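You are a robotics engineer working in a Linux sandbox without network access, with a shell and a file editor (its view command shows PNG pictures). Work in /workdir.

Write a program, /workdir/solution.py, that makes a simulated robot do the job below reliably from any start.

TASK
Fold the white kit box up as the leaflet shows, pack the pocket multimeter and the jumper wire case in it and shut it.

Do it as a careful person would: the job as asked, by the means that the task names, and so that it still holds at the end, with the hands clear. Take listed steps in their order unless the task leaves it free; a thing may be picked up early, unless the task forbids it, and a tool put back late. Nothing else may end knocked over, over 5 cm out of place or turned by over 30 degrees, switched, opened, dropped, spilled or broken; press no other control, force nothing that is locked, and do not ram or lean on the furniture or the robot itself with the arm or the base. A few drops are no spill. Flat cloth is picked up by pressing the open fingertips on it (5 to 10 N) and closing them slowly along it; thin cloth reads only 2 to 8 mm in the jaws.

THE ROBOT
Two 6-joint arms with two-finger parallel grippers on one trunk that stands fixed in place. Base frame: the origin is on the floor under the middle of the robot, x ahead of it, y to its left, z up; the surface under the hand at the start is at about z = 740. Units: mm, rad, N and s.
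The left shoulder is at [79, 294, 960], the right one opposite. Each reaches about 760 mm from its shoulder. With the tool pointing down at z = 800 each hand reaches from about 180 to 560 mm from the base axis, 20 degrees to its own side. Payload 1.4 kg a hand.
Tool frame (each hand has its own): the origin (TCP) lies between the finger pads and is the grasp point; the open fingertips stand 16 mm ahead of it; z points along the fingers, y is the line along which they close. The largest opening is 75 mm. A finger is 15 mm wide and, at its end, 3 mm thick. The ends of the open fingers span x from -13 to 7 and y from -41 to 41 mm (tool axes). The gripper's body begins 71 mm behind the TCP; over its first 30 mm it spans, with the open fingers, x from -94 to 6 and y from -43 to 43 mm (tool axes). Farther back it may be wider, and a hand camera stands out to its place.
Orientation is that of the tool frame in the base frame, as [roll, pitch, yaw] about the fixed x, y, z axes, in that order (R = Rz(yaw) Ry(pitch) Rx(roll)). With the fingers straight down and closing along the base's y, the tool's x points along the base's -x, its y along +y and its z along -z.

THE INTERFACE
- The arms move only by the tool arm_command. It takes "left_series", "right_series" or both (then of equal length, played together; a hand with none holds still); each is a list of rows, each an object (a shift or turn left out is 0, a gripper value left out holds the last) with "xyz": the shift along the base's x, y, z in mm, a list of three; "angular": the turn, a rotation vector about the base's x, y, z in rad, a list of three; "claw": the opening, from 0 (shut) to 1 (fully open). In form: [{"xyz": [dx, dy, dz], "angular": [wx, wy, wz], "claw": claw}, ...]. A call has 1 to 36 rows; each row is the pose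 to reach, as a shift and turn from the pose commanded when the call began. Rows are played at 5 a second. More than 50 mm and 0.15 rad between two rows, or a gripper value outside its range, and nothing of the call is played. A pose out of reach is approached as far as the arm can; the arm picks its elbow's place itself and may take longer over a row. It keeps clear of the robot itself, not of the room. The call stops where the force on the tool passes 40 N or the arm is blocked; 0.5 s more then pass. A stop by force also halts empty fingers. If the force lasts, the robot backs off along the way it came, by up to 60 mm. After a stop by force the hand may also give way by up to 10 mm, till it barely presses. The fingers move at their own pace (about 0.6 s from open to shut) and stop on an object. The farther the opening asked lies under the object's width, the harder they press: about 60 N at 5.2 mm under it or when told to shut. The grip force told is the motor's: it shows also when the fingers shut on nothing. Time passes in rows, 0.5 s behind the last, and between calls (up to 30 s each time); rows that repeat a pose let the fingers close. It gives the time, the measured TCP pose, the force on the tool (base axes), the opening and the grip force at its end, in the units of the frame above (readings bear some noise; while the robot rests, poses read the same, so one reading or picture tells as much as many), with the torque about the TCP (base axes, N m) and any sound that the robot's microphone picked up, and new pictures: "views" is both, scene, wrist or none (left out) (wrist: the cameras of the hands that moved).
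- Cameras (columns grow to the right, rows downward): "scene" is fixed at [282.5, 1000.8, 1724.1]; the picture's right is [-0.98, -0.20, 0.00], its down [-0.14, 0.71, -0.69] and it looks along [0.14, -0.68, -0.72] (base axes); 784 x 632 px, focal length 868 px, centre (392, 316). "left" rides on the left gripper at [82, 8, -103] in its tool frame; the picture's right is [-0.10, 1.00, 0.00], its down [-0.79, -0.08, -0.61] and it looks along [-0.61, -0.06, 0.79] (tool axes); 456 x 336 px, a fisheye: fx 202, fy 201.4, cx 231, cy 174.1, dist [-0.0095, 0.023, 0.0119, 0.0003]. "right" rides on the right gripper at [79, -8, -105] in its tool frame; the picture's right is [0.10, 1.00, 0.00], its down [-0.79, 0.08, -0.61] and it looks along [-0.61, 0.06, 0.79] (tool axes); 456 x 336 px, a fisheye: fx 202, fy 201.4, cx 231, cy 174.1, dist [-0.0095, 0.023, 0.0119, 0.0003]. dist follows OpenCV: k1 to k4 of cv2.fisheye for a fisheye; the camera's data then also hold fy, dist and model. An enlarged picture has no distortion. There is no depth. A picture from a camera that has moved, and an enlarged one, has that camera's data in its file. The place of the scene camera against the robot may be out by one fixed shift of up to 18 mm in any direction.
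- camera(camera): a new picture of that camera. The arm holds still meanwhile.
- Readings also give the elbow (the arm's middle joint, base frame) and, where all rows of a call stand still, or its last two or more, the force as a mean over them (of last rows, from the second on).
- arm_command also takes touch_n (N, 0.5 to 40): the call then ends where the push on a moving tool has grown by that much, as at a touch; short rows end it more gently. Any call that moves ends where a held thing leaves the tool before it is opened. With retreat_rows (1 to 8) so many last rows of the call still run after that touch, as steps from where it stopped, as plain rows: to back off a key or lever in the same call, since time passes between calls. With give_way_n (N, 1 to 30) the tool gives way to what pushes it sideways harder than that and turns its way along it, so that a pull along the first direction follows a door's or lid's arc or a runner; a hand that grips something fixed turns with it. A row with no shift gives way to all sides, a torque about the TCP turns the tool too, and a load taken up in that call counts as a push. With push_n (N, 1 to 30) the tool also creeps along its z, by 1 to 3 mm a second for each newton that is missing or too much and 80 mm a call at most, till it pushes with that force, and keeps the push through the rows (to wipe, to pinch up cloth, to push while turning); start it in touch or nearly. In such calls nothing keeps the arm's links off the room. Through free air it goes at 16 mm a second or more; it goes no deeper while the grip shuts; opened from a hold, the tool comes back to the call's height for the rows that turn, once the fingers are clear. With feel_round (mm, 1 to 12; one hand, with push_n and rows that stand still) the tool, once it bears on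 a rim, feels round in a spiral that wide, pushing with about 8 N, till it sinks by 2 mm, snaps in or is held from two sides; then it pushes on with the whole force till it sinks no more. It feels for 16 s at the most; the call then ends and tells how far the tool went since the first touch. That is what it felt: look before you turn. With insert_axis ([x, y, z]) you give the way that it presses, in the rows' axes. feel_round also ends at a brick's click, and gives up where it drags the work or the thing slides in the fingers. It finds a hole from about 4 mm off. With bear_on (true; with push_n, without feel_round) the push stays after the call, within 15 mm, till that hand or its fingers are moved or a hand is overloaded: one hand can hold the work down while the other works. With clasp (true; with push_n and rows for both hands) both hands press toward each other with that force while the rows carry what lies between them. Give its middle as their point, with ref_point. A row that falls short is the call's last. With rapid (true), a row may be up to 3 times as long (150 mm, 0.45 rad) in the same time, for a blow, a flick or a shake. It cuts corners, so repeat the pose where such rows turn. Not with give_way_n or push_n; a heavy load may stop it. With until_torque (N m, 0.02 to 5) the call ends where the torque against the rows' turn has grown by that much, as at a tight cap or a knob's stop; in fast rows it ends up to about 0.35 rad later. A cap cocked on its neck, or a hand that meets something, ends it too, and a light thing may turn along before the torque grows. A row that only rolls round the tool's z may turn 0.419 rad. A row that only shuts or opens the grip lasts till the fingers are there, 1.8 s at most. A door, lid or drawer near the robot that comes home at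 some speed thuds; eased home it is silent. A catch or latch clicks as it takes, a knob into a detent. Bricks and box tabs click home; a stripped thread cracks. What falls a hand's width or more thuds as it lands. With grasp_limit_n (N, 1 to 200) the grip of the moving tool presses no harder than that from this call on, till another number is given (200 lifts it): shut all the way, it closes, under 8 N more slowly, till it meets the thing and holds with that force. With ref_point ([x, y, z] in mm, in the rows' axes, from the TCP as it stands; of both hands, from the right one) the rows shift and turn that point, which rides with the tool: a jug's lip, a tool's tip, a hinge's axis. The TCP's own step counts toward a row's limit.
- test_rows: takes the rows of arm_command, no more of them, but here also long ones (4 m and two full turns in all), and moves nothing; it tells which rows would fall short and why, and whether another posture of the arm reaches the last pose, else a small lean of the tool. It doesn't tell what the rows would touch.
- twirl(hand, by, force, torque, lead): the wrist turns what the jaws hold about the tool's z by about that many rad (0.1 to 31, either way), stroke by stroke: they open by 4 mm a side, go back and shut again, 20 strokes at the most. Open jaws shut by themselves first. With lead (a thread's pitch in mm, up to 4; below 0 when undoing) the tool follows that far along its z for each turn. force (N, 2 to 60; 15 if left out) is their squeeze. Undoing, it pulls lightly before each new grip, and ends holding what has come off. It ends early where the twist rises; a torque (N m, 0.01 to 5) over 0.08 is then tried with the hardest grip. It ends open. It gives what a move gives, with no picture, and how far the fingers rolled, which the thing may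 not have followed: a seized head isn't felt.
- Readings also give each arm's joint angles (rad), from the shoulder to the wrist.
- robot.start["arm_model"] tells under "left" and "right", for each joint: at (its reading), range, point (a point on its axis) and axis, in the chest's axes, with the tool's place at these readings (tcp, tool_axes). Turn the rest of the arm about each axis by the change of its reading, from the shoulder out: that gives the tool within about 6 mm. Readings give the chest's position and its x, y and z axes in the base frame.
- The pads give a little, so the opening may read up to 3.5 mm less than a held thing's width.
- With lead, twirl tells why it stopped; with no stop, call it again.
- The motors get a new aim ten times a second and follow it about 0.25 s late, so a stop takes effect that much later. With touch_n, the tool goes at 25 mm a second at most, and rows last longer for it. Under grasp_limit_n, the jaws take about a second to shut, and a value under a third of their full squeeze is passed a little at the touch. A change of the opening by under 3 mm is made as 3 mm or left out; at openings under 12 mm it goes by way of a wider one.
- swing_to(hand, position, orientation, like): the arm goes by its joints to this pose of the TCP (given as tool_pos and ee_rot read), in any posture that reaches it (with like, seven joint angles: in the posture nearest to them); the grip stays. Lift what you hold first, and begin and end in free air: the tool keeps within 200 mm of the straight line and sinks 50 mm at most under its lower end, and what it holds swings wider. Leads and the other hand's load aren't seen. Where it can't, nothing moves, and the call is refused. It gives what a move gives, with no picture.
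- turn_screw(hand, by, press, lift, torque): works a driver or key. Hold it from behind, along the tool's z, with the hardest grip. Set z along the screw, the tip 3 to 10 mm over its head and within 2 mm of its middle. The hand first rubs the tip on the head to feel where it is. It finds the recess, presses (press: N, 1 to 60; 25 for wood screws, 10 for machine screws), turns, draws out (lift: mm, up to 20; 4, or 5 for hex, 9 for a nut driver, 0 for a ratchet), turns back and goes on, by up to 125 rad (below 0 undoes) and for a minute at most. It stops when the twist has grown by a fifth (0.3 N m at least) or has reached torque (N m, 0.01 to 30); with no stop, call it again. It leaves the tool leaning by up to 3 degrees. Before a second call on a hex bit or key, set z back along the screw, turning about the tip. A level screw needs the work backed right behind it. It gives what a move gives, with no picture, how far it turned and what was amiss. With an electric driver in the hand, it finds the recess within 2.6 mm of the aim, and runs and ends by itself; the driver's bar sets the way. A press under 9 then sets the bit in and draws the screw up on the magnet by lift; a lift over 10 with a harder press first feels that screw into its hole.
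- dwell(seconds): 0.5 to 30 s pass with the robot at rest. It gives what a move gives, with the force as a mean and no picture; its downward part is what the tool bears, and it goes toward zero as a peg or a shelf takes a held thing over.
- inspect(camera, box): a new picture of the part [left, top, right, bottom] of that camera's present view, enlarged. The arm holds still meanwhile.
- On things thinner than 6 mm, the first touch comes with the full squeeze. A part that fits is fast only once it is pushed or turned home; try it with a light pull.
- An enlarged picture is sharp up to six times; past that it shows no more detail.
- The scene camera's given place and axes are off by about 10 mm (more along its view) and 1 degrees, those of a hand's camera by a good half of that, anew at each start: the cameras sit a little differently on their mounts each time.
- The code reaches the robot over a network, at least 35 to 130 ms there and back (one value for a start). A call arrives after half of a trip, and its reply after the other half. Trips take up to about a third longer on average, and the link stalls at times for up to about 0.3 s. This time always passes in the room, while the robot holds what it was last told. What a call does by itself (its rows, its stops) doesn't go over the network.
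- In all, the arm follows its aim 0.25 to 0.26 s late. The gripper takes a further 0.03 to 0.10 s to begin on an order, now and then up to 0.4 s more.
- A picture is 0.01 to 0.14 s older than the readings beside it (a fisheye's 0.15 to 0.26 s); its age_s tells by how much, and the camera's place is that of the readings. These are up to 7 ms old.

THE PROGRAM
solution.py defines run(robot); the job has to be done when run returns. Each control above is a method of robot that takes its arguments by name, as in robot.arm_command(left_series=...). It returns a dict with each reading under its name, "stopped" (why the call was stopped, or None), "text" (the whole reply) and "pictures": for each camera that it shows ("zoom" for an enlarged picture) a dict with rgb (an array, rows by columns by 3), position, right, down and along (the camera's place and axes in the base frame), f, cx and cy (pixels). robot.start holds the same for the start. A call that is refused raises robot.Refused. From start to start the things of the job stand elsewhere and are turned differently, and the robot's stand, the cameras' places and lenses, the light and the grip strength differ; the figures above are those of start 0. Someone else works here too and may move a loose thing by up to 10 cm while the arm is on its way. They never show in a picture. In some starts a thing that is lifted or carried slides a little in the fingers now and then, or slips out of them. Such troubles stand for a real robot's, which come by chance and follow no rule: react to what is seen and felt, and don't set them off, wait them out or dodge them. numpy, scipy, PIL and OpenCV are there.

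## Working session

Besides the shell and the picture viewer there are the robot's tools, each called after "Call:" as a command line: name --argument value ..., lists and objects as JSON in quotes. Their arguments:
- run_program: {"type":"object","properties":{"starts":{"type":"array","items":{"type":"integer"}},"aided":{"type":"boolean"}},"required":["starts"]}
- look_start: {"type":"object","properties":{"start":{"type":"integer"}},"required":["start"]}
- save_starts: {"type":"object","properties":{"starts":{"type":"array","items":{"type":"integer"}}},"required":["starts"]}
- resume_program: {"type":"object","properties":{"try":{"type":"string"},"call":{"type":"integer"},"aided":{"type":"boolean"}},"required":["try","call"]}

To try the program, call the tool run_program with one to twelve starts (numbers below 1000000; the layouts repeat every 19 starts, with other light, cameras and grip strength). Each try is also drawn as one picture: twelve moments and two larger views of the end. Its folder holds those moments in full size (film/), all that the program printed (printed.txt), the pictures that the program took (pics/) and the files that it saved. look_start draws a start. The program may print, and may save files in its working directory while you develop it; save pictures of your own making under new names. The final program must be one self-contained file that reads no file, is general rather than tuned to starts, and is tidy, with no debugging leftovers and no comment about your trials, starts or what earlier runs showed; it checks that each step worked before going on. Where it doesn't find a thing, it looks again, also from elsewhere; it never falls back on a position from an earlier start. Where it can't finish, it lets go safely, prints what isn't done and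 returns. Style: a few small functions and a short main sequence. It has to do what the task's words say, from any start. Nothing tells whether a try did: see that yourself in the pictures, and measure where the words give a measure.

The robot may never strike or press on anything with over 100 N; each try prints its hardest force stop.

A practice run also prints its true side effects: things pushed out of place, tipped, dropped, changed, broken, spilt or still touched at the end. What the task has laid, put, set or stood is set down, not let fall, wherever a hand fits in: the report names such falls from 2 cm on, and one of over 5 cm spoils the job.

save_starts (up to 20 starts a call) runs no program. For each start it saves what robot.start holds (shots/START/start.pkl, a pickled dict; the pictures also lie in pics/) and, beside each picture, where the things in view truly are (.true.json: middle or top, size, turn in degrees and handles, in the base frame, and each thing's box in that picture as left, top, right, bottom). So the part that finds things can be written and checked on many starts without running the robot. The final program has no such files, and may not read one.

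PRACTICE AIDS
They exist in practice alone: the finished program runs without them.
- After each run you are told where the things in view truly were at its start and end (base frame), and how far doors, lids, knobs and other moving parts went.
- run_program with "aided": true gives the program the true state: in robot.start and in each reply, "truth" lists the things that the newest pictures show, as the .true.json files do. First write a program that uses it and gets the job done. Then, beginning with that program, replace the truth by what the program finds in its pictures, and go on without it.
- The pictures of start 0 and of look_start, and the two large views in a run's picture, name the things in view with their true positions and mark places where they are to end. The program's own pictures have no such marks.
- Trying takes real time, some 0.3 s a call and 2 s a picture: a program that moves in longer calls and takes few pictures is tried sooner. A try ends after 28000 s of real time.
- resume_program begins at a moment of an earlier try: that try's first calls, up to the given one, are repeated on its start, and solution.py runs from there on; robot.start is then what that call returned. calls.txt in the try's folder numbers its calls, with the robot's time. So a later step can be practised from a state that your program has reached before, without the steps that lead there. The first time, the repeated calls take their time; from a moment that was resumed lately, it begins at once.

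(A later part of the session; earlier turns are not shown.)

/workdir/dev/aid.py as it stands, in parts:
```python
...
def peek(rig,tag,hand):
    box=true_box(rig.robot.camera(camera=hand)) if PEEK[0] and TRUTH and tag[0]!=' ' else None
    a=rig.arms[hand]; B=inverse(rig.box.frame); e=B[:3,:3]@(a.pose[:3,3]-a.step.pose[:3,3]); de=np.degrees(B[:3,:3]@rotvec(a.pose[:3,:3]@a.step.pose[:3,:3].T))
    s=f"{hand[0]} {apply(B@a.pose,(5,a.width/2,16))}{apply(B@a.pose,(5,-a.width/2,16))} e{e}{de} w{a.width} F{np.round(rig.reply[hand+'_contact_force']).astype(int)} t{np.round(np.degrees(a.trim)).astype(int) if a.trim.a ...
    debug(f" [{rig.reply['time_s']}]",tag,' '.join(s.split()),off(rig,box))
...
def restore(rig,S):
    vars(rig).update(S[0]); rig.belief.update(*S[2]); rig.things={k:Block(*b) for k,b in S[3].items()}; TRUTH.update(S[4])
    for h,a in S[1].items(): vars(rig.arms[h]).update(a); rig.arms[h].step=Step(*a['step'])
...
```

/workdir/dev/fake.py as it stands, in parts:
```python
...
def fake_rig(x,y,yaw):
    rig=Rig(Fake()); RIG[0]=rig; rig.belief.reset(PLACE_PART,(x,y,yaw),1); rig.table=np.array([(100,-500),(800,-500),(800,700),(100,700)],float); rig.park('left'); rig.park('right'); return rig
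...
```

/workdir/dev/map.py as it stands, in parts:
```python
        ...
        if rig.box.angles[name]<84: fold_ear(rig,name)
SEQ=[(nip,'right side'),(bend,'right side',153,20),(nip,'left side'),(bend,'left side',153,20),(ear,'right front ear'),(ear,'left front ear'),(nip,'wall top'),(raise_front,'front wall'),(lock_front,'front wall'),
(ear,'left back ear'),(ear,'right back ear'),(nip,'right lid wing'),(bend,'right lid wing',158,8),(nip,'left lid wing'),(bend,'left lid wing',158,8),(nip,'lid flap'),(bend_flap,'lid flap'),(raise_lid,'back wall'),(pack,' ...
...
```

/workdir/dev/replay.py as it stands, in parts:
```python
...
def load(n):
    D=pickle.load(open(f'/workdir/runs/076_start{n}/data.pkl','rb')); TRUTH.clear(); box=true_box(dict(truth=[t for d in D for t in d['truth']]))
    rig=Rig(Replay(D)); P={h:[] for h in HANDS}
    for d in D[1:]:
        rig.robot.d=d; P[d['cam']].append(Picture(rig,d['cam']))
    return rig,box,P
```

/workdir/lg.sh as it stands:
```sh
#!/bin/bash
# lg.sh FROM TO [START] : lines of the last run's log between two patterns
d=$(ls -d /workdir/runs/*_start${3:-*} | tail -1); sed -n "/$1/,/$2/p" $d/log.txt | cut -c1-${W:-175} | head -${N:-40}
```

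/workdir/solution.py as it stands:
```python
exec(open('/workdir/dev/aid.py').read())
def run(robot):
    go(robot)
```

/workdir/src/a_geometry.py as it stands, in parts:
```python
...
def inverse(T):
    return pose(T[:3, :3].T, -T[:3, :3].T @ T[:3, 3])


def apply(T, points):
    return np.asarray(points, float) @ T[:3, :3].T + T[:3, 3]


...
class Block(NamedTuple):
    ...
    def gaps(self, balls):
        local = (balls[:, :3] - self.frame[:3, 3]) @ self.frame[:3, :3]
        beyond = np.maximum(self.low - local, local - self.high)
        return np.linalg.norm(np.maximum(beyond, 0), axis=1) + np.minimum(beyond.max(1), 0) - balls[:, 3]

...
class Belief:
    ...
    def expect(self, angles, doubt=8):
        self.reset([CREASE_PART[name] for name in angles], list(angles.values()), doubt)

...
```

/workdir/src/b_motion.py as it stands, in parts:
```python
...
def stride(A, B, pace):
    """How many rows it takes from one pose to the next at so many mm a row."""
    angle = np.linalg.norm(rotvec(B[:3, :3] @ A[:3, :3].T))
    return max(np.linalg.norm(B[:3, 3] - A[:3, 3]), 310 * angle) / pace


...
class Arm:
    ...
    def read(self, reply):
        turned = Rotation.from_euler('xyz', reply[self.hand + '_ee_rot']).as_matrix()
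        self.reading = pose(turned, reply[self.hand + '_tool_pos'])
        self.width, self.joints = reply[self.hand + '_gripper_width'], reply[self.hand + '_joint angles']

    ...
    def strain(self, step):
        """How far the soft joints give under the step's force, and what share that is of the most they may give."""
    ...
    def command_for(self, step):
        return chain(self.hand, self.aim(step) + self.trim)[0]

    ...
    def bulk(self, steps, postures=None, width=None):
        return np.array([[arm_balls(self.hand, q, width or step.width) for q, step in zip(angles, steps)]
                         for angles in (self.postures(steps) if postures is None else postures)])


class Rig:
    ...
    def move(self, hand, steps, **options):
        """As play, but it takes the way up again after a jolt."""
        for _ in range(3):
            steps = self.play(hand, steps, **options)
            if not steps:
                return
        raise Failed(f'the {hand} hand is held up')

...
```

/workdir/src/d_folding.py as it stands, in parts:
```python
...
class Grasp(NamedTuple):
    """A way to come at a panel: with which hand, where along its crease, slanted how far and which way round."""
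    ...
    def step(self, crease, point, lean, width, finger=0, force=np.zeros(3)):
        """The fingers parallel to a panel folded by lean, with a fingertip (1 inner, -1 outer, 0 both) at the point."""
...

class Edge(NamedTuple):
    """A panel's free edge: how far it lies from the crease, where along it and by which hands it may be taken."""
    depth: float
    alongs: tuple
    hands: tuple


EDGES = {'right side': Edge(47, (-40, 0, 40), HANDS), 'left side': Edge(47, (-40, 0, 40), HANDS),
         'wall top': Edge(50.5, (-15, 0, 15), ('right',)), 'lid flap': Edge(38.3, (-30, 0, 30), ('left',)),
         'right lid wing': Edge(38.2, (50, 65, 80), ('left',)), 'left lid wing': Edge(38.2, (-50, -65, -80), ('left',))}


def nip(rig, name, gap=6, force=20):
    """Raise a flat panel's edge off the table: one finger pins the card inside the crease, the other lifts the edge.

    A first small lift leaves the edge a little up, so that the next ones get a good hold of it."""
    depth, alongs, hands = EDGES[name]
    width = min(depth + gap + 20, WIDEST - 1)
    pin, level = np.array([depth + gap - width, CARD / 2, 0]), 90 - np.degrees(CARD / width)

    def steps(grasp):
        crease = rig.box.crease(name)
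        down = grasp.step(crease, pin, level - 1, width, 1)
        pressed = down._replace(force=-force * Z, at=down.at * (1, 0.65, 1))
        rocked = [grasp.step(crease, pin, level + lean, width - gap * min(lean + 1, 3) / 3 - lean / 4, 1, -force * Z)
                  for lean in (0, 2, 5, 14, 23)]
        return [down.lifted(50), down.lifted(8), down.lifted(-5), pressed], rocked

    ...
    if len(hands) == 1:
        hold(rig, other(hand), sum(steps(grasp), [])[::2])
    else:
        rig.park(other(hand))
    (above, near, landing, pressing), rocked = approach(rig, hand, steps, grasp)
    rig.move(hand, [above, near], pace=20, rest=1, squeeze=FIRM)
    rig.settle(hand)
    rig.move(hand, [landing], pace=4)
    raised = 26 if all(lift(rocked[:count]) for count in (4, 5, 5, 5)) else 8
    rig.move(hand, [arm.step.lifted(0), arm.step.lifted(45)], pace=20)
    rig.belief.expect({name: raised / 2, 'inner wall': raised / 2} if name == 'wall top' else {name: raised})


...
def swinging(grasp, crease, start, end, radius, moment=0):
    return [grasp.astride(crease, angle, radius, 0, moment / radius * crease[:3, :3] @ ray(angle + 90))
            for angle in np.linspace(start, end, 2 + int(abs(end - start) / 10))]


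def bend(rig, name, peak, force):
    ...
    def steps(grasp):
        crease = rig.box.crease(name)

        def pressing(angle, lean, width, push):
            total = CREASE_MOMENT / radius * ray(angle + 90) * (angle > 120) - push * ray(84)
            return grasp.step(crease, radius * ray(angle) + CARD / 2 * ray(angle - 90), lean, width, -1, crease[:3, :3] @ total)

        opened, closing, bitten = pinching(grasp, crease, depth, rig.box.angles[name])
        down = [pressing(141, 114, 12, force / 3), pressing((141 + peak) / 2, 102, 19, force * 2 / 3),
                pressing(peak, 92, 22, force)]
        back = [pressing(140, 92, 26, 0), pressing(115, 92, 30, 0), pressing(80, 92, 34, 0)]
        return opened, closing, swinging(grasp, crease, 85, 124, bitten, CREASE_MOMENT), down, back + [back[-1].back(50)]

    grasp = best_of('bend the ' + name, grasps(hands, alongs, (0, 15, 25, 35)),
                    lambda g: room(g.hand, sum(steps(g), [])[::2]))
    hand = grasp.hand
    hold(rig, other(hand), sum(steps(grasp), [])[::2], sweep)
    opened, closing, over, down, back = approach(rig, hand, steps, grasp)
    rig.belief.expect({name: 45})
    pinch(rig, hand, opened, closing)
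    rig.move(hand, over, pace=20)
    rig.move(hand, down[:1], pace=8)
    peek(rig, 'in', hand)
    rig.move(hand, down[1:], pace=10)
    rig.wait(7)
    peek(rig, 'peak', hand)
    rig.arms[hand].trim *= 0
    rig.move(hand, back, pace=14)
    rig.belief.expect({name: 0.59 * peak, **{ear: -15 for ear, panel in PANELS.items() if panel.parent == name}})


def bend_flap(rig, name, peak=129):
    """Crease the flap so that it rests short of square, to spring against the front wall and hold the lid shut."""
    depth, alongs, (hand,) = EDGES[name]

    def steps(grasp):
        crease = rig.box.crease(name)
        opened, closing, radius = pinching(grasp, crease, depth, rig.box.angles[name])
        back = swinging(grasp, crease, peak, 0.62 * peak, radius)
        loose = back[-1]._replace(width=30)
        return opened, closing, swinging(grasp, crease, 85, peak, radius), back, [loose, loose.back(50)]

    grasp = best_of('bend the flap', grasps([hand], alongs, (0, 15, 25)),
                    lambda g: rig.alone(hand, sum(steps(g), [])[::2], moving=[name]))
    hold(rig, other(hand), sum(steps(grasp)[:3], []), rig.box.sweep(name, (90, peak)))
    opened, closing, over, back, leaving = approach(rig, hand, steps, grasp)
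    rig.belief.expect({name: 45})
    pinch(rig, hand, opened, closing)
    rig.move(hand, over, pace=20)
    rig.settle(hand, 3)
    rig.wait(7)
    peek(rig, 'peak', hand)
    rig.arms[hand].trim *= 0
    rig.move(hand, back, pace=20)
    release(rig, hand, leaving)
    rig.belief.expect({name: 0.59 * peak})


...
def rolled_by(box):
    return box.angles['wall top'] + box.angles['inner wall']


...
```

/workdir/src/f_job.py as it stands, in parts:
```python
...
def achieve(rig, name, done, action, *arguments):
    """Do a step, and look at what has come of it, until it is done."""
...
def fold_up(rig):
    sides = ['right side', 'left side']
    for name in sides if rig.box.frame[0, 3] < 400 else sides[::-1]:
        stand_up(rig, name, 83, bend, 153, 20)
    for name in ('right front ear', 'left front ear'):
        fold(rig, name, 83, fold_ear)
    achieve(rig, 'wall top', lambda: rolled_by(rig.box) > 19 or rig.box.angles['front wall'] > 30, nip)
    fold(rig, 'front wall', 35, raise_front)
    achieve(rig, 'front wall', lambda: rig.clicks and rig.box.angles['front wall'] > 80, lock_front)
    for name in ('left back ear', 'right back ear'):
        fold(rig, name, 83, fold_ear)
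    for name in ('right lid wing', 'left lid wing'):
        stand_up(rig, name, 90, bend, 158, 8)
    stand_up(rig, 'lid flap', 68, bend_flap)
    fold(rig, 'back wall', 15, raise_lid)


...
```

Call:
resume_program --try "078_start15" --call 126 --aided true

```text
start 15: the program ran to its end; ended at 816 s after 243 calls; force stops 0; side effects: kit box is still touched; picture: runs/082_start15/film.png
truly, at the start (base frame, mm): white kit box middle [408.0, 105.0, 741.0], turned 5.0 degrees; pocket multimeter middle [339.0, -268.0, 751.0], turned -165.0 degrees; white kit box inside top [408.0, 107.0, 743.0], turned 5.0 degrees; jumper wire case middle [467.0, -211.0, 749.0], turned 131.0 degrees; white kit box inner wall middle [421.0, -53.0, 741.0], turned to 0.0 degrees (shut 90.0, open 0.0); white kit box wall top middle [419.0, -26.0, 741.0], turned to -0.0 degrees (shut 90.0, open 0.0); white kit box left front ear middle [297.0, -12.0, 741.0], turned to -0.0 degrees (shut 90.0, open 0.0); white kit box lid flap middle [383.0, 405.0, 741.0], turned to 0.0 degrees (shut 90.0, open 0.0); white kit box front wall middle [417.0, 0.0, 741.0], turned to -0.0 degrees (shut 90.0, open 0.0); white kit box left lid wing middle [281.0, 304.0, 741.0], turned to 0.0 degrees (shut 90.0, open 0.0); white kit box lid middle [391.0, 310.0, 741.0], turned to 0.0 degrees (shut 90.0, open 0.0); white kit box right front ear middle [537.0, 8.0, 741.0], turned to -0.0 degrees (shut 90.0, open 0.0); white kit box left back ear middle [280.0, 200.0, 741.0], turned to 0.0 degrees (shut 90.0, open 0.0); white kit box left side middle [288.0, 95.0, 741.0], turned to 0.0 degrees (shut 90.0, open 0.0); white kit box right lid wing middle [501.0, 322.0, 741.0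], turned to 0.0 degrees (shut 90.0, open 0.0); white kit box back wall middle [399.0, 210.0, 741.0], turned to -0.0 degrees (shut 90.0, open 0.0)
truly, at the end (base frame, mm): white kit box middle [375.0, 56.0, 741.0], turned -2.0 degrees; pocket multimeter middle [339.0, -268.0, 751.0], turned -165.0 degrees; white kit box inside top [375.0, 57.0, 743.0], turned -2.0 degrees; jumper wire case middle [467.0, -211.0, 749.0], turned 131.0 degrees; white kit box back wall middle [378.0, 161.0, 741.0], turned to 0.1 degrees (shut 90.0, open 0.0); white kit box left back ear middle [277.0, 163.0, 765.0], turned to -4.7 degrees (shut 90.0, open 0.0); white kit box left side middle [277.0, 58.0, 765.0], turned to 85.1 degrees (shut 90.0, open 0.0); white kit box right side middle [472.0, 53.0, 765.0], turned to 87.8 degrees (shut 90.0, open 0.0); white kit box right back ear middle [484.0, 156.0, 765.0], turned to -19.6 degrees (shut 90.0, open 0.0); white kit box lid middle [381.0, 261.0, 742.0], turned to -0.1 degrees (shut 90.0, open 0.0); white kit box left front ear middle [303.0, -22.0, 767.0], turned to 87.3 degrees (shut 90.0, open 0.0); white kit box right front ear middle [441.0, -26.0, 766.0], turned to 86.3 degrees (shut 90.0, open 0.0); white kit box front wall middle [372.0, -50.0, 742.0], turned to 0.3 degrees (shut 90.0, open 0.0); white kit box left lid wing middle [271.0, 267.0, 742.0], turned to -0.0 degrees (shut 90.0, open 0.0); white kit box right lid wing middle [491.0, 261.0, 742.0], turned to 0.0 degrees (shut 90.0, open 0.0); white kit box wall top middle [371.0, -77.0, 742.0], turned to 7.3 degrees (shut 90.0, open 0.0)
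truly, parts that move: white kit box inner wall turns from 90 (shut) to 0 (open) degrees: 0 at the start, -1.3 to 13.8 on the way, -0.6 at the end; white kit box wall top turns from 90 (shut) to 0 (open) degrees: -0 at the start, -0 to 23.7 on the way, 7.3 at the end; white kit box left front ear turns from 90 (shut) to 0 (open) degrees: -0 at the start, -4.5 to 148.8 on the way, 87.3 at the end; white kit box lid flap turns from 90 (shut) to 0 (open) degrees: 0 at the start, 0 to 0 on the way, 0 at the end; white kit box front wall turns from 90 (shut) to 0 (open) degrees: -0 at the start, -0.3 to 0.8 on the way, 0.3 at the end; white kit box left lid wing turns from 90 (shut) to 0 (open) degrees: 0 at the start, 0 to 0 on the way, -0 at the end; white kit box lid turns from 90 (shut) to 0 (open) degrees: 0 at the start, -0.2 to 0.1 on the way, -0.1 at the end; white kit box right front ear turns from 90 (shut) to 0 (open) degrees: -0 at the start, -41.8 to 148.5 on the way, 86.3 at the end
STOP stopped in row 13 (left hand): the arm was blocked; the commanded pose is now the measured one []
STOP  ["right hand out of reach, approached as far as the arm can: row 13 (row 13: the arm can't take that pose from this posture; short by 5.0 mm and 0.035 rad)"]
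[330.0] #21 bend right side 64/140s4 56/138s4 41/199s2 119/144s3 120/140s1 > rs=82 360,61,-0.1 | d2,1,0.4 
[357.3] #23 carried 145/157s1 146/156s1 > 376,54,-2.3 | d0,1,0.5 
[412.4] #25 bend right side 156/173s1 156/173s1 > rs=90 rfe=-17 rbe=-20 375,55,-2.3 | d1,1,0.6 rfe=-20
[466.4] #27 fold_ear right front ear 139/145s2 140/145s1 > rfe=89 375,54,-1.9 | d1,2,0.2 
[507.7] #29 fold_ear left front ear 157/162s2 158/162s1 > lfe=88 375,52,-2.2 | d1,4,0.7 
[569.8] #31 nip wall top 157/160s2 156/159s1 > 375,52,-2.1 | d1,4,0.6 
[632.2] #33 nip wall top 154/159s2 152/160s1 > 375,52,-2.2 | d0,4,0.7 lfe=87 wt=5
[692.5] #35 nip wall top 156/161s2 153/159s1 > 374,52,-2.1 | d1,4,0.5 rfe=86 lfe=87 wt=7
[754.6] #37 nip wall top 156/162s2 152/162s1 > 374,52,-2.1 | d1,3,0.5 rfe=86 lfe=87 wt=7
[816.1] #39 nip wall top 148/159s2 150/160s1 > 374,52,-2.1 | d1,4,0.5 ls=85 rfe=86 lfe=87 wt=7
FAILED the wall top is not in its place
```

```bash
cd /workdir && N=64 W=200 ./lg.sh 'plan' 'xxxx' 15 | grep -v 'plan look'
```

```text
 plan bend the right side left -40 15 -1 22.7 strain
 plan hold the box z[0.01,0.71,-0.71]x[-1.0,0.02,-0.0] 30.6 stand
 look 19 74/84s0 386,61,-1.0 rs=21 ls=86 lfe=-4 lbe=-5 | d3,-0,0.3 
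 [277.7]  pinched l [99.6 40.1 28.3][96.7 40. 28.6] e[-1.2 0.1 -4.9][-0.3 0.4 0.4] w2.9 F[ 2 0 -1] t 
STOP stopped in row 13 (left hand): the arm was blocked; the commanded pose is now the measured one []
 [289.1] in l [57.9 42.7 11.8][46. 42.9 7.1] e[-11.5 2.7 -13.2][ 0.6 2.4 -0.4] w12.8 F[ 4 -1 7] t | d-16,-0,-0.5 rs=135
 [300.8] peak l [53.3 45.2 6.1][32. 45.4 6.1] e[-11. 4.7 -12.7][ 2. 1.9 -0.5] w21.3 F[ 2 -1 21] t | d-17,-0,-0.6 rs=139 rfe=-9 rbe=-9
 box [363.  13.   2.] 0.25
STOP  ["right hand out of reach, approached as far as the arm can: row 13 (row 13: the arm can't take that pose from this posture; short by 5.0 mm and 0.035 rad)"]
 box [366.  67.   2.] 0.27
[330.0] #21 bend right side 64/140s4 56/138s4 41/199s2 119/144s3 120/140s1 > rs=82 360,61,-0.1 | d2,1,0.4 
 plan move the box left side left 0 0 1 34.5 stand
 look 22 122/130s1 356,61,-0.4 rs=83 ls=87 rfe=-1 lfe=-4 rbe=-2 lbe=-5 | d6,0,0.8 
[357.3] #23 carried 145/157s1 146/156s1 > 376,54,-2.3 | d0,1,0.5 
 plan bend the right side left 0 15 -1 23.9 strain
 plan hold the box z[0.03,0.71,-0.71]x[-1.0,0.04,-0.0] 25.8 jumper wire case
 look 24 69/82s0 376,55,-2.2 rs=82 ls=87 rfe=-1 lfe=-4 rbe=-1 lbe=-5 | d0,0,0.4 
 [386.1]  pinched l [100.3 0.3 27.2][98.2 0.3 27.4] e[-0.2 0.1 -6.1][0.6 0.1 0.2] w2.1 F[ 1 -1 -3] t 
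 [393.5] in l [69.1 0.6 16. ][57.7 0.6 10.9] e[-0.7 0.6 -9.4][-0. -0. -0.4] w12.5 F[6 0 5] t | d-0,1,0.5 rs=138 rfe=-5 rbe=-5
 [405.6] peak l [62.5 2.7 6.1][39. 2.8 5.4] e[ -3.4 2.6 -13.1][ 0.7 0.2 -0.1] w23.5 F[ 4 -2 20] t | d-0,0,0.6 rs=152 rfe=-42 rbe=-42
[412.4] #25 bend right side 156/173s1 156/173s1 > rs=90 rfe=-17 rbe=-20 375,55,-2.3 | d1,1,0.6 rfe=-20
 plan fold the right front ear right -27.0 90.0 1 0 150 45.6 joints
 plan hold the box z[-0.03,-0.71,-0.71]x[-1.0,0.04,-0.0] 20.7 right back ear
 look 26 81/95s2 378,54,-1.7 rs=89 ls=87 rfe=-17 lfe=-4 rbe=-20 lbe=-5 | d-2,1,-0.0 
 [456.0] peak r [ 72.6 -35.2 29. ][ 70.9 -36.2 29. ] e[-2.4 3.1 0.1][0.2 0.1 0.9] w1.9 F[-1 0 0] t | d-2,1,-0.0 rfe=148
[466.4] #27 fold_ear right front ear 139/145s2 140/145s1 > rfe=89 375,54,-1.9 | d1,2,0.2 
 plan fold the left front ear right 27.0 -90.0 1 40 150 29.2 stand
 look 28 116/125s1 374,55,-2.3 rs=90 ls=86 rfe=88 lfe=-4 rbe=-20 lbe=-5 | d2,1,0.7 
 [494.8] peak r [-83.8 -53. 30.4][-82.2 -54. 30.6] e[-0.7 -3.2 0.9][-0.8 -0.1 -1.1] w1.9 F[1 1 1] t | d2,1,0.8 lfe=149
[507.7] #29 fold_ear left front ear 157/162s2 158/162s1 > lfe=88 375,52,-2.2 | d1,4,0.7 
 plan raise the wall top right 15 -12 1 24.9 left front ear
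 look 30 125/145s1 375,52,-2.5 rs=90 ls=88 rfe=88 lfe=88 rbe=-19 lbe=-5 | d0,3,1.0 
 [528.0]  rocked r [ -15.8 -113.8 -4.7][ -15.8 -174.6 7.9] e[-0.8 -1.7 -8. ][0.1 0. 0. ] w62.1 F[ 0 -2 19] t[0 0 0 0 0 0] 
 [538.3]  rocked r [ -15.6 -118.7 -4.3][ -15.9 -170.1 15.8] e[-0.7 -4.1 -8.4][-0.6 0. -0.4] w55.2 F[ 1 -1 18] t[0 0 0 0 0 0] 
 [549.5]  rocked r [ -15.5 -122.1 -4.2][ -15.7 -170.6 15.1] e[-0.6 -6. -8.7][-1. 0. -0.2] w52.2 F[ 0 -2 19] t[0 0 0 0 0 0] 
 [560.8]  rocked r [ -15.8 -125.4 -3.8][ -16.1 -170.4 14.6] e[-0.9 -7.4 -8.9][-1.5 0. -0.3] w48.6 F[ 0 -2 18] t[0 0 0 0 0 0] 
[569.8] #31 nip wall top 157/160s2 156/159s1 > 375,52,-2.1 | d1,4,0.6 
 plan raise the wall top right 15 -12 1 24.9 right front ear
 look 32 125/144s1 375,52,-2.5 rs=90 ls=88 rfe=88 lfe=89 rbe=-19 lbe=-5 wt=2 | d1,3,1.1 
 [590.1]  rocked r [ -16.4 -114.4 -4.5][ -16.1 -174.4 8.2] e[-1.1 -1.8 -7.8][-0.2 0.4 0.2] w61.3 F[ 0 0 19] t[0 0 0 0 0 0] 
 [600.5]  rocked r [ -16.1 -120.3 -4.2][ -16.2 -170.2 15.5] e[-0.9 -5. -8.5][-0.8 0.7 -0.4] w53.6 F[ 0 -2 18] t[0 0 0 0 0 0] 
 [611.6]  rocked r [ -16.3 -123.7 -4. ][ -16.4 -170.7 14.6] e[-1.1 -6.9 -8.8][-0.9 0.6 -0.4] w50.6 F[ 1 -2 17] t[0 0 0 0 0 0] 
 [622.7]  rocked r [ -16.2 -124.7 -4.1][ -16.4 -170.9 14.5] e[-1.2 -7.4 -9. ][-1.2 0.4 -0.4] w49.8 F[ 1 -3 18] t[0 0 0 0 0 0] 
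[632.2] #33 nip wall top 154/159s2 152/160s1 > 375,52,-2.2 | d0,4,0.7 lfe=87 wt=5
 plan raise the wall top right 15 -12 1 25.0 right front ear
 look 34 127/146s1 375,52,-2.5 rs=90 ls=88 rfe=89 lfe=90 rbe=-18 lbe=-5 wt=3 iw=1 | d0,4,1.1 lfe=87
 [650.4]  rocked r [ -17.1 -115.1 -4.9][ -17.1 -174.4 7.3] e[-2. -2.2 -8.4][ 0.1 0.5 -0.1] w60.6 F[ 0 0 19] t[0 0 0 0 0 0] 
 [661.2]  rocked r [ -16.6 -117.9 -4.7][ -16.9 -169.9 15.3] e[-1.7 -3.7 -8.8][-0.4 0. -0.4] w55.7 F[ 1 -1 19] t[0 0 0 0 0 0] 
 [672.4]  rocked r [ -16.6 -120.8 -4.6][ -16.8 -169.9 14.7] e[-1.6 -5.1 -9.1][-0.7 0.3 -0.4] w52.8 F[ 0 -1 19] t[0 0 0 0 0 0] 
 [683.5]  rocked r [ -16.6 -124.5 -4.5][ -16.9 -170.5 13.7] e[-1.7 -7.2 -9.5][-0.9 0.2 -0.4] w49.4 F[ 0 0 19] t[0 0 0 0 0 0] 
[692.5] #35 nip wall top 156/161s2 153/159s1 > 374,52,-2.1 | d1,4,0.5 rfe=86 lfe=87 wt=7
 plan raise the wall top right 15 -12 1 25.0 right front ear
 look 36 120/141s1 375,52,-2.5 rs=90 ls=88 rfe=89 lfe=91 rbe=-18 lbe=-5 wt=4 iw=2 | d0,4,1.0 rfe=86 lfe=87 wt=7
 [712.8]  rocked r [ -14.8 -113.6 -4.5][ -14.9 -173.9 8.2] e[ 0.3 -1.2 -7.7][-0.2 0.5 -0.2] w61.6 F[ 1 -2 18] t[ 0 0 -1 0 0 0] 
 [723.3]  rocked r [ -14.4 -119.5 -4.2][ -14.8 -169.6 15.2] e[ 0.5 -4.3 -8.6][-0.4 0. -0.5] w53.8 F[ 0 -2 18] t[ 0 0 -1 0 0 0] 
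```

```bash
cd /workdir && grep -l "wall top\|wt=" runs/0[4-7]*/printed.txt | tr '\n' ' '; grep -h "nip(" runs/0[5-7]*/solution.py | sort | uniq -c | sort -rn | head -20; grep -n "def nip" -A44 dev/src_076/d_folding.py | head -70
```

```text
runs/043_start15/printed.txt runs/046_start15/printed.txt runs/047_start15/printed.txt runs/048_start15/printed.txt runs/049_start15/printed.txt runs/050_start15/printed.txt runs/051_start15/printed.txt runs/052_start15/printed.txt runs/053_start15/printed.txt runs/054_start15/printed.txt runs/055_start15/printed.txt runs/056_start15/printed.txt runs/057_start15/printed.txt runs/058_start15/printed.txt runs/059_start15/printed.txt runs/070_start15/printed.txt runs/072_start15/printed.txt runs/073_start15/printed.txt runs/075_start15/printed.txt       7         nip(rig,e,38.2,al,['left']); see(rig,'-->','left'); sim(rig,**{k:16})
      4         if rig.box.angles['lid flap']<14: nip(rig,'lid flap',38.3,(-30,0,30),['left']); see(rig,'-->'); sim(rig,lfp=16)
      2             if rig.box.angles[e]<12: nip(rig,e,38.2,al,['left']); see(rig,'-->','left'); sim(rig,**{k:16})
      1             if rig.box.angles[e]<12: nip(rig,e,38.2,al); see(rig,'-->'); sim(rig,**{k:16})
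78:def nip(rig, name, depth, alongs, hands=HANDS, gap=6, inset=20, force=24, squeeze=12, tweak=0):
79-    """Raise a flat panel's edge off the table: one finger pins the card inside the crease, the other lifts the edge.
80-
81-    A first small lift leaves the edge a little up, so that the second gets a good hold of it."""
82-    crease, width = rig.box.crease(name), min(depth + gap + inset, WIDEST - 1)
83-    pin, level = np.array([depth + gap - width, CARD / 2, 0]), 90 - np.degrees(CARD / width) + tweak
84-
85-    def steps(grasp):
86-        down = grasp.step(crease, pin, level - 1, width, 1)
87-        pressed = down._replace(force=-force * Z, at=down.at * (1, 0.65, 1))
88-        rocked = [grasp.step(crease, pin, level + lean, width - gap * min(lean + 1, 3) / 3 - lean / 4, 1, -force * Z)
89-                  for lean in (0, 2, 5, 14, 23)]
90-        return [down.lifted(50), down.lifted(8), down.lifted(-5), pressed], rocked
91-
92-    grasp = best_of('raise the ' + name, grasps(hands, alongs, (0, 12, 24), 2), lambda g: (
93-        rig.alone if len(hands) > 1 else rig.clearance)(g.hand, sum(steps(g), [])[::2]))
94-    hand, arm = grasp.hand, rig.arms[grasp.hand]
95-    (above, near, touching, pressing), rocked = steps(grasp)
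96-
97-    def tell(tag):
98-        T = inverse(crease) @ arm.pose
99-        a, b = sorted((apply(T, (5, s * arm.width / 2, 16)) for s in (1, -1)), key=lambda p: p[0])
100-        debug(' ', tag, f'in {a[0]:.1f},{a[1]:.1f} out {b[0]:.1f},{b[1]:.1f} lean {np.degrees(np.arctan2(-T[1, 2], -T[0, 2])):.1f} w{arm.width} F{rig.reply[hand + "_contact_force"][2]:.0f} g{rig.reply[hand + "_gripper_force"]:.0f}')
101-
102-    def lift(steps, seconds):
103-        shut = [step._replace(width=0) for step in steps]
104-        rig.play(hand, shut[:3], pace=4, squeeze=squeeze)
105-        if arm.width > depth - 12:
106-            rig.play(hand, shut[3:], pace=12, rest=5 * seconds)
107-        tell('rocked')
108-        held = arm.width > depth - 12
109-        rig.play(hand, [arm.step._replace(width=min(arm.width + 10, WIDEST))], rest=1)
110-        return held
111-
112-    if len(hands) > 1:
113-        rig.park(other(hand))
114-    rig.travel(hand, above)
115-    for _ in range(4):
116-        rig.move(hand, [near], pace=20, rest=1, squeeze=FIRM)
117-        rig.settle(hand)
118-        rig.move(hand, [touching], pace=4)
119-        for count in (4, 5, 5, 5):
120-            rig.move(hand, [pressing._replace(width=min(arm.width + 3, width))], pace=14)
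121-            tell('press')
122-            held = lift(rocked[:count], 2)
```

```bash
cd /workdir && sed -n 122,135p dev/src_076/d_folding.py; for r in 043 046 047 048; do echo "== $r"; tail -n +2 runs/${r}_start15/solution.py | head -14 | cut -c1-200; grep "wt=\|rocked" runs/${r}_start15/printed.txt | head -8 | cut -c1-170; done
```

```text
            held = lift(rocked[:count], 2)
            if not held:
                break
        rig.move(hand, [arm.step.lifted(0), arm.step.lifted(45)], pace=20)
        arm.trim *= 0
        if held:
            return
        rig.move(hand, [above], pace=20)
    raise Failed(f'the {name} will not come off the table')


def pinching(grasp, crease, depth, now, lean=84):
    """Steps that take a raised edge between the jaws: the outer pad carries it up while they close."""
    bite = min(depth * ray(now)[1] - 2, 15)
== 043
def run(robot):
    rig=start15(robot,'upright'); sim(rig,rs=88,ls=81,rfe=-16,rbe=-16)
    carry(rig,'right side',on_table(350,95,0)); see(rig,'carried')
    hold(rig,'left',50); see(rig,'held')
    for name in ('right front ear','left front ear'):
        fold_ear(rig,'right',name); see(rig,'-->'); sim(rig,**{SHORT(name):75})
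    for k in range(5):
        if rig.box.angles['wall top']+rig.box.angles['inner wall']>14: break
        ok=nip(rig,'wall top',50.5,(-15,0,15),['right']); see(rig,f'--> {ok}'); sim(rig,wt=10,iw=10)
    raise_front(rig); see(rig,'==>'); sim(rig,fw=52,wt=12,iw=12)
    save(rig,'front')
    roll_over(rig); see(rig,'==>')
    save(rig,'rolled')
[530.5] rocked 362,97,-0.2 rs=86 ls=77 rfe=80 lfe=80 rbe=-16 lbe=-1 wt=10 iw=25| r [ -25.5 -131.1 -1.3][ -25.1 -169. 21.1] e[-9.5 -8.6 -9.3][-1.6 2.3 -0.7] w44.0 F[ 0 -2 
[561.7] rocked 362,97,-0.2 rs=86 ls=77 rfe=80 lfe=80 rbe=-16 lbe=-1 wt=9 iw=36| r [ -25.1 -131.3 -1.4][ -24.9 -168.1 20.6] e[-9.2 -8.2 -9.6][-1.9 2.4 -1. ] w42.9 F[-1 0 1
[577.8] gripped 362,98,-0.2 rs=86 ls=76 rfe=80 lfe=80 rbe=-16 lbe=-1 fw=9 wt=14 iw=45| r [ -23.2 -142.1 42. ][ -23.3 -147.9 41.6] e[ -1.5 -12.3 2. ][-2.3 0.7 -0.2] w5.8 F
[588.0] peak 362,98,-0.3 rs=83 ls=76 rfe=88 lfe=88 rbe=-16 lbe=-1 fw=83 wt=2 iw=16| r [-24.5 -76.5 87.9][-24.5 -78.4 88.2] e[-3.1 -0.5 -2.1][-0.1 0.5 -0.2] w1.9 F[ 0 -5 -
[594.5] ==> 362,98,-0.3 rs=83 ls=76 rfe=81 lfe=80 rbe=-16 lbe=-1 fw=46 wt=2 iw=19
[600.4] over 362,98,-0.3 rs=82 ls=76 rfe=85 lfe=82 rbe=-16 lbe=-1 fw=64 wt=6 iw=28| r [ 1.1 -102.4 77.4][ 1. -162.2 76.6] e[0.9 2.5 5. ][ 0.8 -0.2 -0.1] w59.8 F[-1 -1 1]
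[601.6] over 362,98,-0.3 rs=82 ls=76 rfe=87 lfe=86 rbe=-16 lbe=-1 fw=76 wt=6 iw=28| r [ 1.2 -85.3 79.4][ 1.5 -145.1 78.5] e[1.1 2.5 5. ][ 0.9 -0.4 0.3] w59.8 F[-1 -4 0]
[602.9] over 362,98,-0.3 rs=82 ls=76 rfe=91 lfe=91 rbe=-16 lbe=-1 fw=91 wt=7 iw=30| r [ 0.8 -65.1 76.7][ 1. -124.9 75.5] e[0.7 4.8 4.1][ 1.1 -0.4 0.1] w59.8 F[-4 -4 3]
== 046
def run(robot):
    rig=start15(robot,'upright'); sim(rig,rs=93,ls=93,rfe=-42,rbe=-42,lfe=-42,lbe=-42)
    if robot.__class__.__name__=='Fake': rig.box=Box(on_table(360,96,0),rig.box.angles)
    hold(rig,'left',50); see(rig,'held')
    for name in ('right front ear','left front ear'):
        for k in range(3):
            if rig.box.angles[name]>83: break
            fold_ear(rig,'right',name); see(rig,'-->'); sim(rig,**{SHORT(name):55+33*k})
    for k in range(5):
        if rig.box.angles['wall top']+rig.box.angles['inner wall']>14: break
        ok=nip(rig,'wall top',50.5,(-15,0,15),['right']); see(rig,f'--> {ok}'); sim(rig,wt=10,iw=10)
    raise_front(rig); see(rig,'==>'); sim(rig,fw=52,wt=12,iw=12)
    save(rig,'front')
    roll_over(rig); see(rig,'==>')
[558.6] rocked 361,94,-0.3 rs=85 ls=87 rfe=87 lfe=88 rbe=-43 lbe=-40 wt=10 iw=26| r [ -24.4 -130.3 -1.4][ -24.2 -168.5 21.7] e[-8.7 -7.9 -9.4][-1.9 2.1 -0.8] w44.6 F[-1 -
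[588.5] rocked 361,94,-0.2 rs=85 ls=87 rfe=87 lfe=88 rbe=-43 lbe=-40 wt=10 iw=37| r [ -25.6 -128.4 -1.7][ -25.4 -167.6 21.3] e[-9.7 -6.6 -9.3][-1.4 2.1 -0.8] w45.4 F[-1 0
[604.0] gripped 361,94,-0.2 rs=85 ls=87 rfe=87 lfe=88 rbe=-43 lbe=-40 fw=8 wt=15 iw=60| r [ -8.2 -135.5 43.2][ -8.2 -137.7 43. ] e[-1.5 -4.6 4.6][-0.5 0.6 0. ] w2.2 F[ 0 
[614.3] peak 361,94,-0.3 rs=85 ls=87 rfe=89 lfe=89 rbe=-43 lbe=-40 fw=83 wt=1 iw=18| r [-10. -77.1 86.2][-10. -79.2 86.6] e[-3.5 -0.9 -2.5][-0.4 0.6 0.2] w2.2 F[-2 -4 -2]
[626.8] over 361,94,-0.3 rs=85 ls=87 rfe=88 lfe=88 rbe=-43 lbe=-40 fw=62 wt=5 iw=37| r [ 2.7 -101.6 77.6][ 2.5 -161.8 76.9] e[2.5 3.1 3.3][ 0.7 -0.3 -0.2] w60.2 F[2 2 1]
[628.3] over 361,94,-0.3 rs=85 ls=87 rfe=88 lfe=88 rbe=-43 lbe=-40 fw=76 wt=5 iw=37| r [ 2.1 -81.9 79.4][ 2.3 -142.1 78.9] e[2.2 2.8 2.2][ 0.4 -0.2 0.2] w60.2 F[-3 -4 1]
[629.6] over 361,94,-0.3 rs=85 ls=87 rfe=90 lfe=90 rbe=-43 lbe=-40 fw=90 wt=6 iw=37| r [ 1.5 -62.1 77.6][ 1.3 -122.3 76.8] e[1.3 2.6 1.2][ 0.7 -0.3 -0.1] w60.2 F[-1 -3 0]
[630.9] over 361,94,-0.3 rs=85 ls=87 rfe=91 lfe=90 rbe=-43 lbe=-40 fw=91 wt=13 iw=57| r [ 0.7 -52.1 64.9][ 0.6 -112.1 64.7] e[ 0.6 -0.2 0.8][ 0.2 -0.2 -0.1] w60.0 F[-1 -3
== 047
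def run(robot):
    rig=start15(robot,'front'); sim(rig,rs=87,ls=87,rfe=88,rbe=-42,lfe=88,lbe=-42,fw=46,iw=23)
    if robot.__class__.__name__=='Fake': rig.box=Box(on_table(360,96,0),rig.box.angles)
    roll_over(rig); see(rig,'==>')
    save(rig,'rolled')
[625.9] over 361,94,-0.3 rs=85 ls=87 rfe=88 lfe=88 rbe=-43 lbe=-40 fw=49 wt=2 iw=26| r [ -5.7 -125. 54.4][ -5.7 -150.2 28.4] e[0.8 2.5 3.6][0.8 0.1 0.2] w36.2 F[ 2 0 -2]
[627.1] over 361,94,-0.3 rs=85 ls=87 rfe=88 lfe=88 rbe=-43 lbe=-40 fw=65 wt=3 iw=28| r [ -6.5 -106.4 63.7][ -6.6 -131.8 37.9] e[-0. 0.5 -0.1][ 0.5 0.1 -0. ] w36.2 F[ 0 -1
[628.4] over 361,94,-0.3 rs=85 ls=87 rfe=88 lfe=89 rbe=-43 lbe=-40 fw=80 wt=4 iw=32| r [ -6.8 -83.5 69.8][ -6.6 -109. 44.1] e[-0.2 -0.4 1.2][ 0.2 -0.3 0.1] w36.2 F[ 1 -2 
[629.6] over 361,94,-0.3 rs=85 ls=87 rfe=90 lfe=90 rbe=-43 lbe=-40 fw=90 wt=6 iw=36| r [ -9.2 -59.4 79. ][ -7. -89.6 45.7] e[-1.7 21.2 10.4][ 2.7 -2.1 1.9] w45.0 F[ 0 -2 
[631.5] over 361,94,-0.3 rs=85 ls=87 rfe=90 lfe=90 rbe=-43 lbe=-40 fw=90 wt=9 iw=48| r [ -9.5 -53.4 71.4][ -7.5 -87.1 41.4] e[-2.1 22.7 3.3][ 3.7 -1.7 1.8] w45.1 F[-1 -1 
[633.8] over 361,94,-0.3 rs=85 ls=87 rfe=89 lfe=89 rbe=-43 lbe=-40 fw=88 wt=13 iw=63| r [-10.7 -54. 62.3][ -9.5 -93. 39.1] e[-3.6 16.5 -4.1][ 2.8 -0.6 1.4] w45.4 F[2 2 4]
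[636.4] over 361,94,-0.2 rs=86 ls=87 rfe=87 lfe=88 rbe=-43 lbe=-40 fw=71 wt=14 iw=101| r [-11.5 -69. 48.3][ -11.4 -110.5 38.3] e[ -4.7 -3.2 -14.8][-1.4 0.8 0.4] w42.6 F[-
[638.8] over 361,94,-0.2 rs=86 ls=87 rfe=86 lfe=88 rbe=-43 lbe=-40 fw=64 wt=13 iw=103| r [-12.7 -75.8 49.3][ -12.8 -111.6 48.5] e[ -5.6 -17.4 -13.8][-3.8 1.9 -0.1] w35.8 
== 048
def run(robot):
    rig=start15(robot,'front'); sim(rig,rs=87,ls=87,rfe=88,rbe=-42,lfe=88,lbe=-42,fw=46,iw=23)
    if robot.__class__.__name__=='Fake': rig.box=Box(on_table(360,96,0),rig.box.angles)
    roll_over(rig); see(rig,'==>')
    save(rig,'rolled')
[625.5] over 361,94,-0.3 rs=85 ls=87 rfe=88 lfe=88 rbe=-43 lbe=-40 fw=46 wt=1 iw=25| r [ -6.4 -127.3 53.1][ -6.3 -162. 32.8] e[0.1 1.9 1.4][ 0.4 -0. 0.1] w40.2 F[ 0 0 -3]
[627.9] over 361,94,-0.3 rs=85 ls=87 rfe=88 lfe=88 rbe=-43 lbe=-40 fw=65 wt=3 iw=28| r [ -7.1 -104.9 67.4][ -7. -143.7 56.8] e[-0.5 0.1 0.7][ 0.2 -0. 0.1] w40.2 F[-1 -2 -
[630.4] over 361,94,-0.3 rs=85 ls=87 rfe=88 lfe=88 rbe=-43 lbe=-40 fw=78 wt=4 iw=31| r [ -8.5 -86.4 72.3][ -8.3 -126.6 72.7] e[-1.9 -2.5 1.8][-0.6 0.2 0.2] w40.2 F[-1 -3 
[631.5] over 361,94,-0.3 rs=85 ls=87 rfe=90 lfe=90 rbe=-43 lbe=-40 fw=90 wt=6 iw=37| r [ -7.9 -69.6 69.7][ -7.7 -109.8 68.9] e[-1.4 7.2 1.3][ 1.2 -0.2 0.2] w40.2 F[2 0 2]
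[632.3] over 361,94,-0.3 rs=85 ls=87 rfe=90 lfe=90 rbe=-43 lbe=-40 fw=90 wt=8 iw=44| r [ -7.9 -65.9 65.8][ -7.7 -106.1 65.1] e[-1.3 7.5 -1.4][1.1 0.1 0.3] w40.2 F[-1 -2 4
[633.4] over 361,94,-0.3 rs=85 ls=87 rfe=90 lfe=90 rbe=-43 lbe=-40 fw=90 wt=10 iw=49| r [ -8.2 -65.2 64.1][ -8. -105.4 63.6] e[-1.6 5.2 -1.2][0.7 0. 0.2] w40.2 F[1 0 5]
[634.5] over 361,94,-0.3 rs=85 ls=87 rfe=90 lfe=90 rbe=-43 lbe=-40 fw=90 wt=10 iw=50| r [ -8.3 -65.2 63.6][ -8.3 -105.4 63.4] e[-1.7 2.5 -0.7][0.3 0.1 0. ] w40.2 F[-1 -1 
[635.9] over 361,94,-0.3 rs=85 ls=87 rfe=90 lfe=90 rbe=-43 lbe=-40 fw=90 wt=10 iw=50| r [ -8.2 -66.3 62.7][ -8.2 -103.4 62.8] e[-1.6 -1.5 -0.7][-0.1 0.4 -0. ] w37.1 F[ 0 
```

```bash
cd /workdir && cat > dev/t.py <<'E'
exec(open('/workdir/dev/fake.py').read())
np.set_printoptions(precision=2)
def case(run,shot,g):
    rig=fake_rig(386,62,-1); P,S,_=pickle.load(open(f'runs/{run}_start15/shot{shot:03d}.pkl','rb')); restore(rig,S)
    def pr(grasp,name,angle,lean,width,push,radius=36):
        crease=rig.box.crease(name)
        total = CREASE_MOMENT / radius * ray(angle + 90) * (angle > 120) - push * ray(84)
        return grasp.step(crease, radius * ray(angle) + CARD / 2 * ray(angle - 90), lean, width, -1, crease[:3, :3] @ total)
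    L,R=rig.arms['left'],rig.arms['right']
    a=[swinging(g,rig.box.crease('right side'),85,124,32,130)[-1],pr(g,'right side',141,114,12,20/3),pr(g,'right side',147,102,19,40/3),pr(g,'right side',153,92,22,20)]
    print(run,[int(max(stride(x.pose,y.pose,8),stride(L.command_for(x),L.command_for(y),8)))+1 for x,y in zip(a,a[1:])], 'hold',apply(inverse(rig.box.frame)@R.step.pose,TIP),R.strain(R.step)[1])
    for s in a:
        l,r=L.bulk([s]),R.bulk([R.step])
        print([round(float((cdist(l[i,0,:,:3],r[j,0,:,:3])-l[i,0,:,3:]-r[j,0,:,3]).min())) for i in (0,1) for j in (0,1)],L.strain(s),L.aim(s),min(b.gaps(l[1,0]).min() for b in STAND))
case('082',19,Grasp('left',-40,15,-1)); case('082',24,Grasp('left',0,15,-1)); case('079',19,Grasp('left',-40,15,-1))
E
python dev/t.py; awk '$2>276 && $2<302' runs/082_start15/calls.txt | tr '\n' ';'
```

```text
082 [13, 12, 8] hold [-45.   -57.88   5.12] 0.8156003725295145
[53, 96, 62, 96] (array([ 0.01,  0.02,  0.03,  0.09, -0.03,  0.02]), np.float64(0.35095890579193395)) [ 0.59  0.58  2.17 -0.11  1.61 -0.99] 130.56042738639871
[53, 97, 60, 99] (array([ 0.01,  0.06,  0.05,  0.16, -0.06,  0.03]), np.float64(0.6919037108304126)) [ 0.57  0.63  2.09  0.21  1.5  -0.95] 127.63532771466407
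[54, 96, 61, 103] (array([ 0.01,  0.11,  0.08,  0.18, -0.07,  0.04]), np.float64(0.9170742893796626)) [ 0.53  0.74  1.9   0.55  1.38 -0.94] 119.75720700759257
[55, 96, 56, 104] (array([ 0.01,  0.15,  0.1 ,  0.15, -0.05,  0.03]), np.float64(0.9988588364713764)) [ 0.5   0.89  1.71  0.78  1.3  -0.96] 108.76794810119966
082 [13, 12, 8] hold [   0.   -105.88    5.17] 0.8709480466209137
[62, 94, 68, 94] (array([ 0.01,  0.02,  0.02,  0.09, -0.04,  0.02]), np.float64(0.33636189170869635)) [ 0.71  0.62  2.09 -0.07  1.66 -0.91] 128.12148674849095
[61, 94, 72, 102] (array([ 0.01,  0.07,  0.05,  0.15, -0.07,  0.03]), np.float64(0.6779765742653471)) [ 0.69  0.67  2.01  0.24  1.53 -0.86] 124.808629109697
[63, 99, 69, 109] (array([ 0.01,  0.11,  0.08,  0.17, -0.08,  0.04]), np.float64(0.9109752344486594)) [ 0.64  0.79  1.82  0.56  1.39 -0.85] 116.51706509140467
[62, 101, 65, 110] (array([ 0.01,  0.15,  0.1 ,  0.14, -0.06,  0.03]), np.float64(1.0214028050927126)) [ 0.61  0.93  1.63  0.79  1.31 -0.87] 105.17612271077957
079 [13, 12, 8] hold [  0.   -57.54   4.72] 0.7195639282461042
[37, 75, 47, 78] (array([ 0.01,  0.02,  0.03,  0.09, -0.03,  0.02]), np.float64(0.35095890579193395)) [ 0.59  0.58  2.17 -0.11  1.61 -0.99] 130.56042738639871
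[36, 73, 59, 82] (array([ 0.01,  0.06,  0.05,  0.16, -0.06,  0.03]), np.float64(0.6919037108304126)) [ 0.57  0.63  2.09  0.21  1.5  -0.95] 127.63532771466407
[37, 70, 59, 87] (array([ 0.01,  0.11,  0.08,  0.18, -0.07,  0.04]), np.float64(0.9170742893796626)) [ 0.53  0.74  1.9   0.55  1.38 -0.94] 119.75720700759257
[37, 70, 54, 87] (array([ 0.01,  0.15,  0.1 ,  0.15, -0.05,  0.03]), np.float64(0.9988588364713764)) [ 0.5   0.89  1.71  0.78  1.3  -0.96] 108.76794810119966
139 276.5 s arm_command;140 277.7 s arm_command;141 281.1 s arm_command;142 284.7 s arm_command;143 285.5 s swing_to;144 289.1 s arm_command;145 289.2 s camera;146 293.2 s arm_command;147 300.8 s dwell;148 300.8 s camera;
```

```bash
cd /workdir && python - <<'E'
p='src/d_folding.py'; s=open(p).read()
s=s.replace('''        down = [pressing(141, 114, 12, force / 3), pressing((141 + peak) / 2, 102, 19, force * 2 / 3),
                pressing(peak, 92, 22, force)]''','''        down = [pressing(125, 123, 15, 0), pressing(141, 112, 15, force / 4), pressing((141 + peak) / 2, 101, 22, force * 0.6),
                pressing(peak, 92, 22, force)]''')
s=s.replace('''    rig.move(hand, down[:1], pace=8)
    peek(rig, 'in', hand)
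''','''    rig.move(hand, down[:1], pace=50, rest=1)
    peek(rig, 'in', hand)
''')
old=s[s.index('class Edge'):s.index('def nip(')]
new='''class Edge(NamedTuple):
    """A panel's free edge: how far it lies from the crease, where along it and by which hands it may be taken."""
    depth: float
    alongs: tuple
    hands: tuple
    inset: float = 20  # how far inside the crease a finger pins the card while the edge is lifted


EDGES = {'right side': Edge(47, (-40, 0, 40), HANDS), 'left side': Edge(47, (-40, 0, 40), HANDS),
         'inner wall': Edge(43.7, (-15, 0, 15), ('right',), 9), 'lid flap': Edge(38.3, (-30, 0, 30), ('left',)),
         'right lid wing': Edge(38.2, (50, 65, 80), ('left',)), 'left lid wing': Edge(38.2, (-50, -65, -80), ('left',))}


'''
s=s.replace(old,new)
s=s.replace('''    depth, alongs, hands = EDGES[name]
    width = min(depth + gap + 20, WIDEST - 1)
    pin, level = np.array([depth + gap - width, CARD / 2, 0]), 90 - np.degrees(CARD / width)
''','''    depth, alongs, hands, inset = EDGES[name]
    width = inset + depth + gap
    pin, level = np.array([-inset, CARD / 2, 0]), 90 - np.degrees(CARD / width)
''')
s=s.replace("    rig.belief.expect({name: raised / 2, 'inner wall': raised / 2} if name == 'wall top' else {name: raised})","    rig.belief.expect({name: raised})")
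s=s.replace("    raised = 26 if all","    raised = 22 if all")
s=s.replace("depth, alongs, hands = EDGES[name]","depth, alongs, hands, _ = EDGES[name]").replace("depth, alongs, (hand,) = EDGES[name]","depth, alongs, (hand,), _ = EDGES[name]")
open(p,'w').write(s)
p='src/f_job.py'; s=open(p).read()
s=s.replace("achieve(rig, 'wall top', lambda: rolled_by(rig.box) > 19","achieve(rig, 'inner wall', lambda: rolled_by(rig.box) > 16")
open(p,'w').write(s)
E
sed -i "s/(nip,'wall top')/(nip,'inner wall')/" dev/map.py; sed -i 's/raised = 22/raised = 22/' src/d_folding.py
```

```text
(no output)
```

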